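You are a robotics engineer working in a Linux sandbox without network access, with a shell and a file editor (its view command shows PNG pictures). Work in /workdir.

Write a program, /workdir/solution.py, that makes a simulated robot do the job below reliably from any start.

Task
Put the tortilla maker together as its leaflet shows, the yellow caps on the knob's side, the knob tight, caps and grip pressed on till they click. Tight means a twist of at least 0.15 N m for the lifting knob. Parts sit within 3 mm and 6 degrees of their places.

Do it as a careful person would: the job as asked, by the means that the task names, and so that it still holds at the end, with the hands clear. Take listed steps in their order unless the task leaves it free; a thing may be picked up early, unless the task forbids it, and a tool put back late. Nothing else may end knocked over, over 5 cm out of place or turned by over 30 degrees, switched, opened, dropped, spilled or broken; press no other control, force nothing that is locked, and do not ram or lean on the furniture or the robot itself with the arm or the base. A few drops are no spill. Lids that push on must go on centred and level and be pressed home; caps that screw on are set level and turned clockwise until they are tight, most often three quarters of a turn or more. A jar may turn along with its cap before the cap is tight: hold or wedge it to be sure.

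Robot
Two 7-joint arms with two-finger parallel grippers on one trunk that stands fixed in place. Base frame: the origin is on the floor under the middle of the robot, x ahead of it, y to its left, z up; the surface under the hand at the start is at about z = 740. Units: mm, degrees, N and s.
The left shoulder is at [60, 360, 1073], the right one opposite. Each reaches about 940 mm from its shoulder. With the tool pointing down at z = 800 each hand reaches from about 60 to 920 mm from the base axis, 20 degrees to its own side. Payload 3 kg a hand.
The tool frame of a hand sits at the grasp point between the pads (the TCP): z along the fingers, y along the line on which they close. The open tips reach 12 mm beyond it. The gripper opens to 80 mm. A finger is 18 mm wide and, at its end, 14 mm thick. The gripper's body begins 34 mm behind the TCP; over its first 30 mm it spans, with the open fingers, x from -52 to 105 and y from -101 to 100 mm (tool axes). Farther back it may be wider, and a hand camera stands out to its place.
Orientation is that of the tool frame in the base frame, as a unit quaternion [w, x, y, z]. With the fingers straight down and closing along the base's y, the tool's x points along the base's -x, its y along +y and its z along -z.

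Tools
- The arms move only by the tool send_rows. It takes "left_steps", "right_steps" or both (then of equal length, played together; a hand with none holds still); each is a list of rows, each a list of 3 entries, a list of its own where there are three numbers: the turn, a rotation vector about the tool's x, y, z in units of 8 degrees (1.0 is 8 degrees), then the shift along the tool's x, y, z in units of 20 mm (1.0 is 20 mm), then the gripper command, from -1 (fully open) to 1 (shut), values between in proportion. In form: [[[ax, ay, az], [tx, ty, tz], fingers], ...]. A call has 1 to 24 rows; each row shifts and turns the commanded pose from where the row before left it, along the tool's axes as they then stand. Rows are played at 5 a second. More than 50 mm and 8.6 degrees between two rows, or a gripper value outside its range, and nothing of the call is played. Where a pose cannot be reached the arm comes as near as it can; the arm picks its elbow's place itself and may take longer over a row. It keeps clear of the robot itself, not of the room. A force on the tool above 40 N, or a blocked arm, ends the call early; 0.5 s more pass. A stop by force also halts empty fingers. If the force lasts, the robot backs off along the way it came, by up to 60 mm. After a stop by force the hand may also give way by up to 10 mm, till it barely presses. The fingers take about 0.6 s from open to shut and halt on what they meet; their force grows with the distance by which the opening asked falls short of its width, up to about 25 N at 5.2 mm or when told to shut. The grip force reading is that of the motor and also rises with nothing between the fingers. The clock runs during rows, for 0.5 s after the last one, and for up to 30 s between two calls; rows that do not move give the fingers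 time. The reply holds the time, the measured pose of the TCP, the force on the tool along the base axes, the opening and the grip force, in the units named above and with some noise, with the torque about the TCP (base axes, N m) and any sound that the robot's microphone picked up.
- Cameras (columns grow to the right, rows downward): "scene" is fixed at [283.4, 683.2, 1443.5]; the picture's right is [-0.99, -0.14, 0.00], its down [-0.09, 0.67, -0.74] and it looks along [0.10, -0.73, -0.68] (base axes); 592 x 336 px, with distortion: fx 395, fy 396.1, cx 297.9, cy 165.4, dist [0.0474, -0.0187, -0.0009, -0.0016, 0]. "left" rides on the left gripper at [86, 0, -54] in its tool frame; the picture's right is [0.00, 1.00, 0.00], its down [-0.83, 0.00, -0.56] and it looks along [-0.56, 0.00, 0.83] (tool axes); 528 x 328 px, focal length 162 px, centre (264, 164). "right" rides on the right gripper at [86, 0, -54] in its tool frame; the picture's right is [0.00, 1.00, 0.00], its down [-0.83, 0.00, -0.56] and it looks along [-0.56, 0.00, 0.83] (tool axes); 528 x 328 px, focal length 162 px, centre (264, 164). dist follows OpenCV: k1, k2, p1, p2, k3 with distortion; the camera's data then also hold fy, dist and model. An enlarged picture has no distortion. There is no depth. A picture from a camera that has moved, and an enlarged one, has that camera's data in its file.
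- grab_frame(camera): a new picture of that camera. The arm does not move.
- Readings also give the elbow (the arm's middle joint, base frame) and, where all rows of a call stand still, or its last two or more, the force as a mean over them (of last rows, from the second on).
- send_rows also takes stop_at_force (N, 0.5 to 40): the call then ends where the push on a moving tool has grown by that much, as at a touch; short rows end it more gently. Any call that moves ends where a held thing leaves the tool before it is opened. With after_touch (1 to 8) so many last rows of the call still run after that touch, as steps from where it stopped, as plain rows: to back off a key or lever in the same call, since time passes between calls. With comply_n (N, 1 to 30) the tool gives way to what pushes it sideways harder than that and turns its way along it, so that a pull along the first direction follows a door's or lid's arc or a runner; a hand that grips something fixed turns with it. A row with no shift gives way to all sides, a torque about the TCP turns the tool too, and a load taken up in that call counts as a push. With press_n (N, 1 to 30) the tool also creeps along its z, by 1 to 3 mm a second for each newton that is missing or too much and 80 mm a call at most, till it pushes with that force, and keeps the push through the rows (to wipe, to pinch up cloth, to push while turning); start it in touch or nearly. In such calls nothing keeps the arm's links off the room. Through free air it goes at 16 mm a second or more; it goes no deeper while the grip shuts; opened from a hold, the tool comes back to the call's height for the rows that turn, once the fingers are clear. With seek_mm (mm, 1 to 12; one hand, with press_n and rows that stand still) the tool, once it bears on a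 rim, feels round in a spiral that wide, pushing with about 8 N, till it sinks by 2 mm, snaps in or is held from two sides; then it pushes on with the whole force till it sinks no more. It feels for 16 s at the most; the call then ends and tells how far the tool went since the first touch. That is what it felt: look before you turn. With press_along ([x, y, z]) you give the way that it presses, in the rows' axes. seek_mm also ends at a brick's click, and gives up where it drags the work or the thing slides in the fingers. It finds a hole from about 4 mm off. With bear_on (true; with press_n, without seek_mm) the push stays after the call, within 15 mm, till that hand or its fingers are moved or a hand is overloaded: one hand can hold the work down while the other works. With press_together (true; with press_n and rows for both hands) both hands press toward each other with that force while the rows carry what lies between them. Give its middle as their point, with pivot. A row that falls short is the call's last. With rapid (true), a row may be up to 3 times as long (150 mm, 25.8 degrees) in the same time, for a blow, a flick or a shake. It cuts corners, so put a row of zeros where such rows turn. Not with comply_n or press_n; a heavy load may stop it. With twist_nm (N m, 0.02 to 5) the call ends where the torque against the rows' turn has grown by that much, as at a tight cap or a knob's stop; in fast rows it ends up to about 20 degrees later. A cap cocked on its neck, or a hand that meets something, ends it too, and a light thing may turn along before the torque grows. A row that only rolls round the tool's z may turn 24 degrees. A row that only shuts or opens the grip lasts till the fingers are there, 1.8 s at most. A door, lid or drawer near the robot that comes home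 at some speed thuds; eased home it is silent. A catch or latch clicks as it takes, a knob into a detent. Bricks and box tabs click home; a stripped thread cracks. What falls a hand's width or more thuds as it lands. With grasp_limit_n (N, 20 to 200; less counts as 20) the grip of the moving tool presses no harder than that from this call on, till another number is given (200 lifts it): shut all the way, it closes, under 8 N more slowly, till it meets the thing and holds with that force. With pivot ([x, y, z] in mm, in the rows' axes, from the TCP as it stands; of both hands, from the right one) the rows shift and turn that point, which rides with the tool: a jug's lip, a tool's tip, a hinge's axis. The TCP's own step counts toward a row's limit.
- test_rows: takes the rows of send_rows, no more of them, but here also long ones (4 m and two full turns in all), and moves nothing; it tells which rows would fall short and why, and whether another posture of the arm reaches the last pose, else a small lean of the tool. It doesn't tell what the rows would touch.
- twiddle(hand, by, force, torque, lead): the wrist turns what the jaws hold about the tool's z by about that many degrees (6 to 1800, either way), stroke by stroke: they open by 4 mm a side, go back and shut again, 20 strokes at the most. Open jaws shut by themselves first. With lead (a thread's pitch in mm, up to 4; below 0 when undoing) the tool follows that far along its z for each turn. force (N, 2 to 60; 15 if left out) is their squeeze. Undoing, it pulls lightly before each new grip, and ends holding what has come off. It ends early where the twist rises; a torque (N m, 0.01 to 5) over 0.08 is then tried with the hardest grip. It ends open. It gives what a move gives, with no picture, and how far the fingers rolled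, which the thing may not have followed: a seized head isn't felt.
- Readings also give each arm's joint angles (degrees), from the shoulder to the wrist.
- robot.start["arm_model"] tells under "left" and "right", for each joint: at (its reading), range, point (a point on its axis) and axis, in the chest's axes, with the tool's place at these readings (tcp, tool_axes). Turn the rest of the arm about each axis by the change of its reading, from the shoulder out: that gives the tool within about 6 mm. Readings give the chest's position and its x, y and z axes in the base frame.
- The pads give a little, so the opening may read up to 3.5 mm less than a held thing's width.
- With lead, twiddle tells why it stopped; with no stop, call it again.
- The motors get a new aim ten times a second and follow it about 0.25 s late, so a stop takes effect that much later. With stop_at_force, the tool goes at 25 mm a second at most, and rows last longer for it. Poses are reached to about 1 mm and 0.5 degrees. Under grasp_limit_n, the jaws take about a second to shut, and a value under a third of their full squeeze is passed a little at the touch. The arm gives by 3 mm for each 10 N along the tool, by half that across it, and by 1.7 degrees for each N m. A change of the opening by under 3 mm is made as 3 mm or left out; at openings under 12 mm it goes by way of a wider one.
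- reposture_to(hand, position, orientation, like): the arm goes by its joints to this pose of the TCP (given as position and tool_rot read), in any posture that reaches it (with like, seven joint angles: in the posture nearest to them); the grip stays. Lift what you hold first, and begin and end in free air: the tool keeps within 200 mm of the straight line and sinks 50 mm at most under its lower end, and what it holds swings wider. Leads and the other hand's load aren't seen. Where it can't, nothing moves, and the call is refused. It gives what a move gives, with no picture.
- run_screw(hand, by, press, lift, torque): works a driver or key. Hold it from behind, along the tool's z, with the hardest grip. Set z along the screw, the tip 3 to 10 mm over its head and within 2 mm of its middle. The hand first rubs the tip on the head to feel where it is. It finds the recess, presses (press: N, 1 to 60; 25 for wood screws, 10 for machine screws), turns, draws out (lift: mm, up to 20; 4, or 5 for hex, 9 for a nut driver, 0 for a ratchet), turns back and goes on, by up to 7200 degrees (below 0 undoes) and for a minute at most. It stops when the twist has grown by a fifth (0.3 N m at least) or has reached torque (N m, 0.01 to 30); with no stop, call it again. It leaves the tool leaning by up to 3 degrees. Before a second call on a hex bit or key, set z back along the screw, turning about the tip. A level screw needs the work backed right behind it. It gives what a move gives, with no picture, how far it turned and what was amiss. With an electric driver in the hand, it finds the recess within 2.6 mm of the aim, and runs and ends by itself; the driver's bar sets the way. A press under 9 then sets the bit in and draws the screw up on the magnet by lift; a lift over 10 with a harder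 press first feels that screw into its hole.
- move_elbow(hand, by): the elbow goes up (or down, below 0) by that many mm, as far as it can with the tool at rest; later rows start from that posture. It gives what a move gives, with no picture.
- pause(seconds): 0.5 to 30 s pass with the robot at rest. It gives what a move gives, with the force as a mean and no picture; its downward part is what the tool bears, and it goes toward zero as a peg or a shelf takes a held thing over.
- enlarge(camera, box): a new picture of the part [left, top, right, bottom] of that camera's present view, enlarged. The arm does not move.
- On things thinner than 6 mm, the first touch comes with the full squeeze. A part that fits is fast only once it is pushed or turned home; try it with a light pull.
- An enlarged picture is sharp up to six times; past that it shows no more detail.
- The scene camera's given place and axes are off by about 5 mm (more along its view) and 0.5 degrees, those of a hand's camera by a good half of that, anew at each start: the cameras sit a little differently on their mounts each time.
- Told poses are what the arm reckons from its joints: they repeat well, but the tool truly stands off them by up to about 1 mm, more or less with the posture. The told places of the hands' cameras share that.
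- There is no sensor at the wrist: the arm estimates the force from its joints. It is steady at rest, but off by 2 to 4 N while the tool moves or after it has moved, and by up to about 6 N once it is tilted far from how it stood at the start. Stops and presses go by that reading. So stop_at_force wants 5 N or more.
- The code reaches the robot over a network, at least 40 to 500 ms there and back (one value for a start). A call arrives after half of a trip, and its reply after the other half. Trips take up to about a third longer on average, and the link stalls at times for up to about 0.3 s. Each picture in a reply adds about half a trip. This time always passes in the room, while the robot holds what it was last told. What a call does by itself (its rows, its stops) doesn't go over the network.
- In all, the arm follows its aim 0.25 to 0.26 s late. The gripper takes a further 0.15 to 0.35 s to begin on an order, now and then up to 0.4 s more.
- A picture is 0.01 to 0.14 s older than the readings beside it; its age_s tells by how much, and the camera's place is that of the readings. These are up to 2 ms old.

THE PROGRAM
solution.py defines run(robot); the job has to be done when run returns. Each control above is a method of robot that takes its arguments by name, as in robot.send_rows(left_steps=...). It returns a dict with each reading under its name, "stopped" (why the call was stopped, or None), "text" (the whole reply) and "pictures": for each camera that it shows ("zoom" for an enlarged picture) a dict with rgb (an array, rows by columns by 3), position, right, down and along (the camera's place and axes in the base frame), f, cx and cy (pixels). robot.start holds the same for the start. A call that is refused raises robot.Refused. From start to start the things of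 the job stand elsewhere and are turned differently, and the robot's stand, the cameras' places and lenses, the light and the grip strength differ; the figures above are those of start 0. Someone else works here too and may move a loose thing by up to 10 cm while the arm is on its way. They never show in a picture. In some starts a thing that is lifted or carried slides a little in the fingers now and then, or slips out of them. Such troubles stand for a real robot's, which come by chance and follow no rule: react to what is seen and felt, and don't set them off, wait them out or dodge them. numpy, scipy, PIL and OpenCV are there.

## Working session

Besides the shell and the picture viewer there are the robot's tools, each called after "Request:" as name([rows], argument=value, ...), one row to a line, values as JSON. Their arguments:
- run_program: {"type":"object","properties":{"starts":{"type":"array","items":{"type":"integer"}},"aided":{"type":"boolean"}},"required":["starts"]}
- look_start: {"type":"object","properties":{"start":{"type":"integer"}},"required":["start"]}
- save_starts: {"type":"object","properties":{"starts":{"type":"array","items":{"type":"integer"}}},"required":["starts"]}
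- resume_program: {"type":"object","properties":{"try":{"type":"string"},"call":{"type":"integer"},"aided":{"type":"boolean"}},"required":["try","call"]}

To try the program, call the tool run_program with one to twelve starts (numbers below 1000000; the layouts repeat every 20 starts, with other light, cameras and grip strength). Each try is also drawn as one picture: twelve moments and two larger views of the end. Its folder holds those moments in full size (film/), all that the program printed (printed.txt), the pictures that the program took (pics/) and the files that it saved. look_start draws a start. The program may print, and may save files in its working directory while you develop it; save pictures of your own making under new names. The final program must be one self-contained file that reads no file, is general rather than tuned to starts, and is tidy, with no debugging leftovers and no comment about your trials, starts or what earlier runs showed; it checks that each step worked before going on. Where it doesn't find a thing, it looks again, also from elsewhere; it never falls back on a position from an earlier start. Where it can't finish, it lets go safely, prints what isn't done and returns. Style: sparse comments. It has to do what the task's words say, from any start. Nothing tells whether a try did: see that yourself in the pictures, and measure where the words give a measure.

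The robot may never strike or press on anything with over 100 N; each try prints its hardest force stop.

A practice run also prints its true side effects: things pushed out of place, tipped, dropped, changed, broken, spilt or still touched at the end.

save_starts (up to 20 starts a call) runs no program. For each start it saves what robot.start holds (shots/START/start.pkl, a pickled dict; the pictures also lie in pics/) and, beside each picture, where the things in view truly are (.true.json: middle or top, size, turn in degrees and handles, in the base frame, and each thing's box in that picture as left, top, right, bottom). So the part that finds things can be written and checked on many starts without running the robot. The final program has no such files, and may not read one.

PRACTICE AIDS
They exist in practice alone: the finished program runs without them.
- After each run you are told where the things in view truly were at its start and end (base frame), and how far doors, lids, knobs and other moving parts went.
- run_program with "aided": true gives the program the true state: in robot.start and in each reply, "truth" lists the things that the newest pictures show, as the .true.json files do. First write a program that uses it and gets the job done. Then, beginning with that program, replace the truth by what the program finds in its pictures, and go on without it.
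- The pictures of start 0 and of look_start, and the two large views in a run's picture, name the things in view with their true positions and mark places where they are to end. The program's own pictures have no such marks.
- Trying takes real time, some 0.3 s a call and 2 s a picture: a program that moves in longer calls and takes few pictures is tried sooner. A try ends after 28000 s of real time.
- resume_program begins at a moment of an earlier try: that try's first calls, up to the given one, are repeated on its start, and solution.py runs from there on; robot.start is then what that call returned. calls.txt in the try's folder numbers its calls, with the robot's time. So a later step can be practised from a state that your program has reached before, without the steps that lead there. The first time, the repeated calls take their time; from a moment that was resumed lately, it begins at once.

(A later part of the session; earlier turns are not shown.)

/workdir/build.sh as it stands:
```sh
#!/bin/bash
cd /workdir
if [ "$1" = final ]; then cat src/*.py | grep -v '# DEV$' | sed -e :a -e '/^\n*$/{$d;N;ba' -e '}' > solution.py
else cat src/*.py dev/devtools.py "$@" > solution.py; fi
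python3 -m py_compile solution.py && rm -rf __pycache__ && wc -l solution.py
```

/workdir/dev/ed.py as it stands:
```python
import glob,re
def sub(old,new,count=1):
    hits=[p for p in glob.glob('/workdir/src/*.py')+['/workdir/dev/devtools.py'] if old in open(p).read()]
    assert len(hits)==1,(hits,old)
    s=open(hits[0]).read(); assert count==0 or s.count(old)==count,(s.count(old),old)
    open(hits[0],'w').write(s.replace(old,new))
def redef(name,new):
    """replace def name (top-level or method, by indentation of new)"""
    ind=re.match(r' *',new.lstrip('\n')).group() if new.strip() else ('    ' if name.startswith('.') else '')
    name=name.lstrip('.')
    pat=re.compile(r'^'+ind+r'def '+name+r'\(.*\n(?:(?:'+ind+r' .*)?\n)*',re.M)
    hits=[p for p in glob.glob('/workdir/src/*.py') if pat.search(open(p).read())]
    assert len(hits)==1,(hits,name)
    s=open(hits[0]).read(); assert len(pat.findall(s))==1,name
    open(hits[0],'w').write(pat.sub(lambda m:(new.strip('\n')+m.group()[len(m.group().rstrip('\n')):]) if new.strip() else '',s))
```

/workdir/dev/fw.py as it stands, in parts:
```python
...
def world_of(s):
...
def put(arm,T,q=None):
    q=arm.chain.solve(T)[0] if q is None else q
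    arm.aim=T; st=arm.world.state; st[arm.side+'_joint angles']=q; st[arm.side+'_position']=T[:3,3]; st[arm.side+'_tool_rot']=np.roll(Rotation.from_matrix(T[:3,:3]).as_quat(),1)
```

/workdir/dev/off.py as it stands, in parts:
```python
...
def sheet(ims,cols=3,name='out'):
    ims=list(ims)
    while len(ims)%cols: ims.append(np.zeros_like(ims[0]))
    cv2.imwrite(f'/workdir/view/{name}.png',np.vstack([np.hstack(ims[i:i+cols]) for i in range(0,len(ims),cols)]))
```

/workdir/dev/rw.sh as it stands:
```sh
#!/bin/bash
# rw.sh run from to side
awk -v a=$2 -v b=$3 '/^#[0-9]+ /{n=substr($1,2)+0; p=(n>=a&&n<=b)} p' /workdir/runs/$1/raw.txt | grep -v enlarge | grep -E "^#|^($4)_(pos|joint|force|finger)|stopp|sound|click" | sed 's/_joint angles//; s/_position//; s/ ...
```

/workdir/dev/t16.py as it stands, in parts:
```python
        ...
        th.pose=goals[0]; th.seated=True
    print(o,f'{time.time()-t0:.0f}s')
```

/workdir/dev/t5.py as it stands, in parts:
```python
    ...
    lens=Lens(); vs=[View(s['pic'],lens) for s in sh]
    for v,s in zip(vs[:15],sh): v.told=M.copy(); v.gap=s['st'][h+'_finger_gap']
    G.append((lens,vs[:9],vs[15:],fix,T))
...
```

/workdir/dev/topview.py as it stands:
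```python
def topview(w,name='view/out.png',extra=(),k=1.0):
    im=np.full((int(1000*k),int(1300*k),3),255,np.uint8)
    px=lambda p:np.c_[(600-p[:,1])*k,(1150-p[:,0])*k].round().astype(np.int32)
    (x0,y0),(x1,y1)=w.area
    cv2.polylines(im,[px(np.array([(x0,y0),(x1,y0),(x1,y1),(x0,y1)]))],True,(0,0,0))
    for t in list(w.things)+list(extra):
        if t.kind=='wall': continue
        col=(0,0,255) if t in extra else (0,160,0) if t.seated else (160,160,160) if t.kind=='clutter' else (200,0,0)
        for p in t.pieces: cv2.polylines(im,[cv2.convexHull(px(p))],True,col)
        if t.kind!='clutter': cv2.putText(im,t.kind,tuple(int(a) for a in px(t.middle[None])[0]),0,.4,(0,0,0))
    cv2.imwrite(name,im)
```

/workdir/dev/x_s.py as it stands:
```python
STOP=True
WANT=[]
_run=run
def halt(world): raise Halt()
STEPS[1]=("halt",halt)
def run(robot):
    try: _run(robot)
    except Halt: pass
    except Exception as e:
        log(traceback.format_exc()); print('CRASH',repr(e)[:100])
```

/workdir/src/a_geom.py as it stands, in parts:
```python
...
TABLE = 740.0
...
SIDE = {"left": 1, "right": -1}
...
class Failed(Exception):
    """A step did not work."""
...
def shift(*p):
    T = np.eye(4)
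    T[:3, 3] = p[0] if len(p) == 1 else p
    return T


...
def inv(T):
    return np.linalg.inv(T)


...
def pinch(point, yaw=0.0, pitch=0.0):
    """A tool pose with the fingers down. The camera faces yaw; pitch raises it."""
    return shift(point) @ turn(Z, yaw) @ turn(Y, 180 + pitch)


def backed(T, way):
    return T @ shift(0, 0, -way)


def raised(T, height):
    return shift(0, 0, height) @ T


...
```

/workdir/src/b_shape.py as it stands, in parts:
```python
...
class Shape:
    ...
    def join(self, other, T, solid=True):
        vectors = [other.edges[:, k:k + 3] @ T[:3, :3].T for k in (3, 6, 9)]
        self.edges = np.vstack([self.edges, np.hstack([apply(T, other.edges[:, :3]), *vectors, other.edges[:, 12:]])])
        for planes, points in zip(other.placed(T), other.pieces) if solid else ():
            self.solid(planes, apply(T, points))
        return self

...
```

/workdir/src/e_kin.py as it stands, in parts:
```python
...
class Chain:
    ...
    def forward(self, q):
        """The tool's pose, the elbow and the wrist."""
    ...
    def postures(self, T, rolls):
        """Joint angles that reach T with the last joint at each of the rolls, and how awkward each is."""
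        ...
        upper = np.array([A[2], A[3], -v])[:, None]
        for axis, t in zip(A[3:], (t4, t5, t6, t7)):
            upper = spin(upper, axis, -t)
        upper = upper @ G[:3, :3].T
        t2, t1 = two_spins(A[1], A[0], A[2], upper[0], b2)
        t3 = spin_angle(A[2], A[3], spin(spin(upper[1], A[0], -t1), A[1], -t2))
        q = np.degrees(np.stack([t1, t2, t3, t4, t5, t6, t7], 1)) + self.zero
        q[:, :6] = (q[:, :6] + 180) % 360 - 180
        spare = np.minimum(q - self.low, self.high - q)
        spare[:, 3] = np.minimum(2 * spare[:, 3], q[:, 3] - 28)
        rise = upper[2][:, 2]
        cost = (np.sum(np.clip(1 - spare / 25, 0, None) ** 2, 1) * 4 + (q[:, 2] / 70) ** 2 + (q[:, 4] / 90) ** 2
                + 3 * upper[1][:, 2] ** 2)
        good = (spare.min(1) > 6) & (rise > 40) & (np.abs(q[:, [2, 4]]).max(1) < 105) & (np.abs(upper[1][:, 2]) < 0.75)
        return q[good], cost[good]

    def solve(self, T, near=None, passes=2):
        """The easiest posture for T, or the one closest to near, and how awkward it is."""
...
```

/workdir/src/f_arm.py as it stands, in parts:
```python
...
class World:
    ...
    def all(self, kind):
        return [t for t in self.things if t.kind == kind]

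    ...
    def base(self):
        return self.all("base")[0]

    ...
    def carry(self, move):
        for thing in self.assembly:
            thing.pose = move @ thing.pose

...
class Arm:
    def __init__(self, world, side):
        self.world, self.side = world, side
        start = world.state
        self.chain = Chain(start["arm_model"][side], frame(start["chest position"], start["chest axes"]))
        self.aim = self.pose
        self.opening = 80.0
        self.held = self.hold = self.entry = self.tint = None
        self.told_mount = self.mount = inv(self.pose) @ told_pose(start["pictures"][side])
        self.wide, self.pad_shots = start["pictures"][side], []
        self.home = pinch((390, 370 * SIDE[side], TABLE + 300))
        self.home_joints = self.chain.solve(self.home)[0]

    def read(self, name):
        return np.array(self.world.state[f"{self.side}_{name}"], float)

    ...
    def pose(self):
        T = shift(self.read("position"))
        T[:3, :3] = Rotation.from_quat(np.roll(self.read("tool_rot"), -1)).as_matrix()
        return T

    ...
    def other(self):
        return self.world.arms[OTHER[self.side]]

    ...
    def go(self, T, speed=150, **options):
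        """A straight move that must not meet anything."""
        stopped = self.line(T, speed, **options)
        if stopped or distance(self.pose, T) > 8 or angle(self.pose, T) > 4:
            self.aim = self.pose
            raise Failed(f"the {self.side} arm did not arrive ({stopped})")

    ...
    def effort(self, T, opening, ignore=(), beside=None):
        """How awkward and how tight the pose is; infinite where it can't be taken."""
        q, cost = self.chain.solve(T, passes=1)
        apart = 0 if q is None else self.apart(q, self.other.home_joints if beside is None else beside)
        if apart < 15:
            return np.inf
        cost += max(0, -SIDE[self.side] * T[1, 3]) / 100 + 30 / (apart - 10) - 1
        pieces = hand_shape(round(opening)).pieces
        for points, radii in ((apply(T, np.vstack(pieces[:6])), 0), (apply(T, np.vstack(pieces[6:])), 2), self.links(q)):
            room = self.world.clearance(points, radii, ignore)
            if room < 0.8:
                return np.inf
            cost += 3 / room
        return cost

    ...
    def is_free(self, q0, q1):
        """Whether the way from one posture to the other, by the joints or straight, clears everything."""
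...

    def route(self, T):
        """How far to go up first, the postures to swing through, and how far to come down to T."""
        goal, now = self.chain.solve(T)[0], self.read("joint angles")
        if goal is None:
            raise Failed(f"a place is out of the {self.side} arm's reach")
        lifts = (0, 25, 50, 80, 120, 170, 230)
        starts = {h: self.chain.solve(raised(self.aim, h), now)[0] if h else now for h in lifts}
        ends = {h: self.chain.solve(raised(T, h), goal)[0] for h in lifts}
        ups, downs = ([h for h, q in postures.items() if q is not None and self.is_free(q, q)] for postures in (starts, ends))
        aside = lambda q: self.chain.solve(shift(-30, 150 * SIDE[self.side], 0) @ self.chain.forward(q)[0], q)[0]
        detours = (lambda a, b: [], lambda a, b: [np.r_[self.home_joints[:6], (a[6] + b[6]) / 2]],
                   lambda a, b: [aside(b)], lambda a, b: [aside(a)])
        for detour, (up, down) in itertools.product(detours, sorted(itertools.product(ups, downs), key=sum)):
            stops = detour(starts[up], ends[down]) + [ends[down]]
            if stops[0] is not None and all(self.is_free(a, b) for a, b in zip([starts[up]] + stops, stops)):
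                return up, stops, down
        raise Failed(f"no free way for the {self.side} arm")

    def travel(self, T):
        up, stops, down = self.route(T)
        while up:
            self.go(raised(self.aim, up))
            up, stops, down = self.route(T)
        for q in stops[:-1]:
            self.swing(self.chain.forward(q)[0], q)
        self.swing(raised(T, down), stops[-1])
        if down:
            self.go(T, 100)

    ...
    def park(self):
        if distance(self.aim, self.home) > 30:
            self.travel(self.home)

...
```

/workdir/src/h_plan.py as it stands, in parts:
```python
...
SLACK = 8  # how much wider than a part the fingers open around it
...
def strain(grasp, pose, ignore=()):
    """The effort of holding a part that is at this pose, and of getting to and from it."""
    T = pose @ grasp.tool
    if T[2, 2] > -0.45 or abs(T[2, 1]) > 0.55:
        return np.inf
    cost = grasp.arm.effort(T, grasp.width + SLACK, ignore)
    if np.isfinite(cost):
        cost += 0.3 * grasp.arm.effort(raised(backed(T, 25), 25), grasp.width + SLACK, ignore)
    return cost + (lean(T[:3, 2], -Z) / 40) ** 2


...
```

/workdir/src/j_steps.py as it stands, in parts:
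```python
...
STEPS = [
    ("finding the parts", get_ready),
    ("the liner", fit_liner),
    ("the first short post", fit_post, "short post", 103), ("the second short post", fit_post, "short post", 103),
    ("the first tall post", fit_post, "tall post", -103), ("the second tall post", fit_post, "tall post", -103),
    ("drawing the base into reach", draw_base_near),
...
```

```bash
cd /workdir && grep -h REFUSED runs/032_*/log.txt | cut -c1-230; awk '/^#[0-9]+ /{n=substr($1,2)+0} (n>=591&&n<=603)' runs/032_start4/raw.txt | grep -E "^#|right_(joint|pos)" | sed -E 's/([0-9]\.[0-9])[0-9]+/\1/g; s/.orientation.: \[[^]]*\]//' | cut -c1-170 | tr '\n' ' ' | sed 's/#/\n#/g'; dev/rw.sh 032_start4 564 574 right
```

```text
[598 800s r1228] REFUSED reposture_to it found no way there; nothing moved

#591 send_rows {} right_position: [392.7, -251.0, 1285.3] right_joint angles: [132.2, 51.4, -143.7, 118.1, 28.6, 105.2, 88.7] 
#592 send_rows {} right_position: [393.5, -250.9, 1310.4] right_joint angles: [132.0, 49.0, -144.5, 113.4, 27.4, 107.7, 89.7] 
#593 send_rows {} right_position: [392.8, -250.7, 1335.3] right_joint angles: [130.6, 47.2, -144.8, 108.3, 26.8, 110.8, 90.2] 
#594 send_rows {} right_position: [392.5, -250.9, 1359.9] right_joint angles: [130.6, 44.3, -145.3, 103.1, 25.6, 113.4, 91.5] 
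#595 send_rows {} right_position: [393.4, -250.4, 1385.0] right_joint angles: [128.9, 41.8, -144.9, 97.2, 25.3, 116.6, 92.3] 
#596 send_rows {} right_position: [393.3, -250.7, 1410.1] right_joint angles: [128.7, 38.3, -144.7, 91.0, 24.3, 119.5, 94.0] 
#597 send_rows {} right_position: [393.3, -251.1, 1434.9] right_joint angles: [126.8, 35.0, -143.6, 84.1, 23.8, 123.0, 95.2] 
#599 send_rows {} right_position: [596.5, -211.5, 1082.5] right_joint angles: [147.2, -29.9, -109.3, 97.5, -46.9, 101.9, 2.6] 
#600 send_rows {} right_position: [538.8, -43.3, 871.5] right_joint angles: [158.3, -59.4, -106.1, 110.4, -76.2, 86.9, -108.6] 
#601 send_rows {} right_position: [432.0, 95.1, 875.6] right_joint angles: [163.1, -66.6, -100.1, 118.2, -85.6, 72.5, -169.1] 
#602 send_rows {} right_position: [432.5, 95.3, 825.5] right_joint angles: [163.7, -76.1, -101.9, 117.4, -95.0, 75.4, -167.4] 
#603 send_rows {} right_position: [432.5, 95.4, 825.4] right_joint angles: [163.7, -76.1, -101.9, 117.3, -95.0, 75.4, -167.4] 
#564 reposture_to {'hand': 'left', 'position': [390.0, 370.0, 1040.0], right: [389.9, -369.9, 1039.9] force: [-0.2, -0.3, 0.5] finger_gap: 37.9 right: [-1.5, -38.2, -0.2, 159.0, -0.2, 59.1, -1.7] 
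#565 send_rows {} right: [389.9, -370.0, 1039.9] force: [-0.3, -0.4, 0.6] finger_gap: 25.9 right: [-1.5, -38.2, -0.2, 159.0, -0.2, 59.1, -1.7] 
#566 reposture_to {'hand': 'right', 'position': [393.0841947571279, -2 right: [392.9, -251.0, 809.9] force: [-0.3, -0.1, 0.4] finger_gap: 25.9 right: [76.8, 10.1, -49.6, 162.4, 35.4, 13.2, 97.3] 
#567 send_rows {} right: [392.9, -251.0, 810.0] force: [-0.5, -0.5, 0.6] finger_gap: 25.9 right: [76.8, 10.1, -49.6, 162.4, 35.4, 13.2, 97.2] 
#570 send_rows {} right: [393.3, -250.5, 784.9] force: [0.7, 0.4, 2.2] finger_gap: 25.9 right: [64.8, 16.3, -34.2, 159.1, 51.4, 11.5, 84.6] 
#571 send_rows {'stop_at_force': 9} right: [392.8, -250.2, 759.9] force: [0.4, -0.1, 1.2] finger_gap: 25.9 right: [56.5, 21.7, -24.1, 155.6, 63.6, 9.5, 74.5] 
#572 send_rows {} right: [392.7, -250.4, 759.7] force: [0.6, -0.1, 1.3] finger_gap: 16.6 right: [56.5, 21.7, -24.0, 155.6, 63.7, 9.5, 74.4] 
#573 send_rows {} right: [393.2, -250.4, 790.4] force: [0.1, -2.2, -0.1] finger_gap: 16.6 right: [66.4, 14.8, -36.6, 159.9, 47.8, 11.8, 87.4] 
#574 send_rows {} right: [393.3, -250.5, 790.3] force: [0.1, -2.1, -0.1] finger_gap: 16.6 right: [66.4, 14.9, -36.5, 159.9, 47.9, 11.7, 87.3] 
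```

```bash
cd /workdir && cat > /tmp/e.py <<'E'
from ed import *
sub('''        spare = np.minimum(q - self.low, self.high - q)
        spare[:, 3] = np.minimum(2 * spare[:, 3], q[:, 3] - 28)
        rise = upper[2][:, 2]
        cost = (np.sum(np.clip(1 - spare / 25, 0, None) ** 2, 1) * 4 + (q[:, 2] / 70) ** 2 + (q[:, 4] / 90) ** 2
                + 3 * upper[1][:, 2] ** 2)
        good = (spare.min(1) > 6) & (rise > 40) & (np.abs(q[:, [2, 4]]).max(1) < 105) & (np.abs(upper[1][:, 2]) < 0.75)
        return q[good], cost[good]
''','''        spare = np.minimum(q - self.low, self.high - q) * (1, 1, 1, 2, 1, 1, 0.7)
        spare[:, 3] = np.minimum(spare[:, 3], q[:, 3] - 28)
        swivel, rise = upper[1:, :, 2]
        cost = np.sum(np.clip(1 - spare / 25, 0, None) ** 2, 1) * 4 + (q[:, 2] / 40) ** 2 + (q[:, 4] / 90) ** 2 + 8 * swivel ** 2
        good = (spare.min(1) > 6) & (rise > 40) & (np.abs(q[:, 2]) < 105) & (np.abs(swivel) < 0.75)
        return q[good], cost[good]
''')
sub('self.home = pinch((390, 370 * SIDE[side], TABLE + 300))','self.home = pinch((450, 370 * SIDE[side], TABLE + 460))')
sub('max(0, -SIDE[self.side] * T[1, 3]) / 100','max(0, -SIDE[self.side] * T[1, 3]) / 200')
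redef('route','''
    def route(self, T):
        """How far to go up first, the postures to swing through, and how far to come down to T."""
        goal, now = self.chain.solve(T)[0], self.read("joint angles")
        if goal is None:
            raise Failed(f"a place is out of the {self.side} arm's reach")
        lifts = (0, 25, 50, 80, 120, 170, 230)
        starts = {h: self.chain.solve(raised(self.aim, h), now)[0] if h else now for h in lifts}
        ends = {h: self.chain.solve(raised(T, h), goal)[0] for h in lifts}
        ups, downs = ([h for h, q in postures.items() if q is not None and self.is_free(q, q)] for postures in (starts, ends))
        aside = lambda q, x, y: [self.chain.solve(shift(x, y * SIDE[self.side], 0) @ self.chain.forward(q)[0], q)[0]]
        detours = (lambda a, b: [], lambda a, b: aside((a + b) / 2, -80, 0), lambda a, b: aside(b, -30, 150),
                   lambda a, b: aside(a, -30, 150), lambda a, b: [np.r_[self.home_joints[:6], (a[6] + b[6]) / 2]])
        for k, up, down in sorted(itertools.product(range(len(detours)), ups, downs), key=lambda o: 100 * o[0] + max(o[1:]) + sum(o[1:])):
            stops = detours[k](starts[up], ends[down]) + [ends[down]]
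            if stops[0] is not None and all(self.is_free(a, b) for a, b in zip([starts[up]] + stops, stops)):
                log("route", self.side, k, up, down, self.held and self.held.kind) if k or up + down > 100 else None  # DEV
                return up, stops, down
        raise Failed(f"no free way for the {self.side} arm")
''')
sub('''        while up:
            self.go(raised(self.aim, up))
            up, stops, down = self.route(T)
''','''        while up:
            if self.aim[2, 3] > self.home[2, 3]:
                raise Failed(f"no free way for the {self.side} arm")
            self.go(raised(self.aim, up))
            up, stops, down = self.route(T)
''')
sub('''        cost += 0.3 * grasp.arm.effort(raised(backed(T, 25), 25), grasp.width + SLACK, ignore)
''','''        cost += 0.3 * grasp.arm.effort(raised(backed(T, 25), 25), grasp.width + SLACK, ignore)
        cost += min(grasp.arm.chain.solve(raised(T, 110), passes=1)[1], 10)
''')
E
PYTHONPATH=dev python3 /tmp/e.py; cat > dev/plan.py <<'E'
exec(open('/workdir/dev/fw.py').read())
class Done(Exception): pass
def log(*a):
    if a[0]=='route': OUT.append(f'<{a[2]},{a[3]},{a[4]}{"h" if a[5] else ""}>')
def travel(self,T):
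    up,stops,down=self.route(T); put(self,T,self.chain.solve(T,stops[-1])[0])
    q=stops[-1]
    if abs(q[2])>45: OUT.append(f'q3={q[2]:.0f}')
Arm.travel=travel
def take(thing,grasp):
    arm=grasp.arm; arm.other.park(); arm.world.state[arm.side+'_finger_gap']=grasp.width+8
    OUT.append(f'{arm.side[0]}{grasp.cost:.0f}')
    arm.travel(raised(backed(thing.pose @ grasp.tool, 25), 25))
    put(arm,raised(thing.pose@grasp.tool,30)); arm.held,arm.hold=thing,inv(grasp.tool)
def set_down(arm,grasp):
    arm.travel(raised(grasp.goal, 25) @ inv(arm.hold)); arm.held.pose=grasp.goal; arm.held=None; put(arm,raised(grasp.goal@grasp.tool,50)); OUT.append(f'VIA({grasp.goal[0,3]:.0f},{grasp.goal[1,3]:.0f})')
_fetch=fetch
def fetch(w,task):
    g,seat=_fetch(w,task); t=g.arm.held; t.pose=w.base.pose@seat; t.seated=True; g.arm.held=None; put(g.arm,raised(t.pose@g.tool,50)); raise Done()
def true_up(*a): pass
def close_on(t,g,loose=True): take(t,g); g.arm.held=None
def advance(arm,way,*a): arm.world.carry(shift(way)); put(arm,raised(shift(way)@arm.aim,20)); raise Done()
for s in map(int,sys.argv[1:]):
    w=world_of(s); o=f'{s} x={w.base.pose[0,3]:.0f}:'; t0=time.time()
    for a in w.arms.values(): put(a,a.home)
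    for name,step,*args in STEPS[1:]:
        if 'straight' in name: continue
        OUT=[]
        try: step(w,*args)
        except Done: pass
        except Failed as e:
            OUT.append('FAIL '+str(e))
            for a in w.arms.values(): a.held=None; put(a,a.home)
        if OUT: o+=f" {name.split()[-1][:3]}:"+''.join(OUT)
    print(o,f'{time.time()-t0:.0f}s',flush=True)
E
export OMP_NUM_THREADS=1 OPENBLAS_NUM_THREADS=1; (python3 dev/plan.py 0 2 4 6 8 10 12 14 16 18 > /tmp/p1 2>&1 &  python3 dev/plan.py 1 3 5 7 9 11 13 15 17 19 > /tmp/p2 2>&1; wait); sort -n /tmp/p1 /tmp/p2
```

```text
Still running in the background as job /tmp/bash_jobs.1000/2dd7b3d34c76 (pid 5865).
```

```bash
sleep 120; sort -n /tmp/p1 /tmp/p2
```

```text
0 x=455: lin:r3 pos:r2 pos:r3 pos:l2 pos:r2<0,80,80h> pla:l2 pin:l6<0,80,80h> kno:r16<0,0,170> lev:l3 pin:l7<0,120,50h>VIA(446,157)l5 cap:r19FAIL no free way for the right arm cap:r20FAIL no free way for the right arm gri:l9 69s
1 x=703: lin:r4<4,25,0h> pos:r1 pos:r3 pos:l2 pos:l2<0,50,80h> rea:r1 pla:l2 pin:l6 kno:r4FAIL no free way for the right arm lev:l2<1,50,25h> pin:r17<0,120,120h> cap:r6 cap:r7 gri:r14<0,25,80h> 53s
2 x=665: lin:r3 pos:l2 pos:r3 pos:r1 pos:r9<0,50,80h>VIA(478,-16)l2 rea:r1 pla:l2 pin:l6<0,50,80h> kno:r3 lev:l2 pin:r5VIA(799,-293)r8<0,50,80h> cap:r6 cap:r6 gri:r5<0,80,80h>VIA(630,148)r10 70s
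3 x=428: lin:r3<1,0,25h> pos:r2 pos:r3 pos:l2 pos:r4<0,50,80h> pla:l2 pin:l6 kno:r17q3=51 lev:l3 pin:l6<0,80,80h>VIA(467,109)l4 cap:r10 cap:r15 gri:r7 49s
4 x=538: lin:r4 pos:r2 pos:r4 pos:r1 pos:l2<0,25,80h> pla:l2<0,80,25h> pin:l6<0,50,80h> kno:r3 lev:l3 pin:l6<0,50,80h> cap:r8 cap:r13 gri:r9 49s
5 x=727: lin:r3 pos:r2<0,80,50h> pos:l11<0,50,80h>VIA(522,305)l13VIA(480,-16)r5 pos:r1 pos:l2<0,50,80h> rea:r1 pla:l2 pin:l6<0,80,80h> kno:r3 lev:l3 pin:l5<0,80,50h> cap:r7 cap:r7 gri:r6<0,80,120h>VIA(668,111)r13<0,50,80h> 74s
6 x=509: lin:r3 pos:l2 pos:FAIL no way to bring the short post to its place pos:l2 pos:r2<0,50,80h> pla:l2<0,80,25h> pin:r5 kno:r4 lev:l2 pin:r6 cap:r6<0,80,80h>VIA(411,105)l6 cap:r5<0,80,80h>VIA(411,105)l5 gri:r6 109s
7 x=654: lin:r3 pos:r1 pos:l6 pos:r2 pos:l2 rea:r1 pla:l2 pin:l6<0,80,80h> kno:r3 lev:l3 pin:l6<0,80,50h> cap:r6 cap:r7 gri:r5<0,80,80h>VIA(640,132)r15 56s
8 x=745: lin:r3 pos:r2 pos:FAIL no way to bring the short post to its place pos:l2 pos:l14VIA(623,291)l14VIA(601,330)l2<0,25,80h> rea:r1 pla:l2 pin:r7 kno:FAIL no way to bring the knob to its place lev:FAIL no way to bring the lever to its place pin:r10<0,80,80h> cap:r7 cap:r7 gri:FAIL no way to bring the grip to its place 53s
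9 x=752: lin:r3 pos:r2 pos:r5 pos:r2 pos:l2 rea:r1 pla:l2 pin:l8 kno:r3 lev:l3 pin:FAIL no way to bring the pin to its place cap:r7 cap:r5<0,80,80h>VIA(678,62)r4VIA(678,62)r4VIA(678,62)r4VIA(678,62)FAIL no way to bring the cap to its place gri:r11 105s
10 x=530: lin:r3 pos:r2 pos:r2 pos:r1<0,80,50h> pos:r2 pla:r2 pin:r6<0,120,50h>VIA(524,61)l5 kno:FAIL no way to bring the knob to its place lev:l3 pin:r5<0,80,80h>VIA(524,61)l5 cap:FAIL no way to bring the cap to its place cap:FAIL no way to bring the cap to its place gri:r7 41s
11 x=550: lin:r3 pos:r1 pos:r2 pos:l2 pos:l3<0,50,80h> pla:l2 pin:l6 kno:r9 lev:l2 pin:l6<0,50,80h> cap:r6 cap:r7 gri:r7 44s
12 x=715: lin:r3 pos:r1 pos:l2<1,25,25h>VIA(516,-68)r3 pos:r2 pos:l9VIA(516,-68)r2 rea:r1 pla:l2 pin:l8 kno:r6<0,50,80h>VIA(641,57)r4 lev:l3 pin:r5<0,80,80h>VIA(664,36)l5 cap:r8 cap:r7 gri:r8 81s
13 x=570: lin:r3 pos:r1 pos:r2 pos:l2 pos:r2<0,0,120h> pla:r2 pin:l6<0,80,80h> kno:r4 lev:l3 pin:l8<0,80,50h> cap:r7 cap:r8 gri:r8 46s
14 x=548: lin:r3 pos:r2<0,80,80h> pos:r3<0,80,80h> pos:r1 pos:r2<0,80,80h> pla:r2 pin:l7<0,80,50h> kno:r5FAIL no free way for the right arm lev:l3 pin:l7<0,80,50h> cap:r7 cap:r8 gri:r8 47s
15 x=667: lin:r3 pos:r2 pos:r4 pos:r1 pos:r1 rea:r1 pla:l2 pin:l6<0,80,80h> kno:r3 lev:l3 pin:l6<0,80,50h> cap:r6 cap:r7 gri:r5<0,80,80h>VIA(640,132)r10 57s
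16 x=670: lin:r3 pos:r2 pos:l14VIA(461,305)l13<0,80,80h>VIA(478,9)r2<0,80,50h> pos:r1 pos:r2<0,0,120h> rea:r1 pla:l2 pin:r7VIA(682,-318)r12<0,50,80h> kno:r4 lev:l3 pin:FAIL no way to bring the pin to its place cap:r6 cap:r5<1,50,50h>VIA(486,55)l3VIA(662,184)l3VIA(662,184)l3VIA(662,184)FAIL no way to bring the cap to its place gri:r5<0,80,80h>VIA(653,111)r10 158s
17 x=396: lin:FAIL no way to bring the liner to its place pos:r1 pos:r3 pos:r2 pos:l2 pla:l2 pin:l6 kno:l6<0,25,80h> lev:r4<2,0,0> pin:l9<0,80,50h> cap:r20FAIL no free way for the right arm cap:r21FAIL no free way for the right arm gri:l9<2,0,25> 57s
19 x=469: lin:FAIL no way to bring the liner to its place pos:r2 pos:l3 pos:r1 pos:l2 pla:r2 pin:l6<0,80,80h> kno:FAIL no way to bring the knob to its place lev:l3 pin:l6<0,80,50h> cap:r13FAIL no free way for the right arm cap:r13FAIL no free way for the right arm gri:r9 29s
```

```bash
cd /workdir
./build.sh dev/x_s.py
```

```text
2106 solution.py
```

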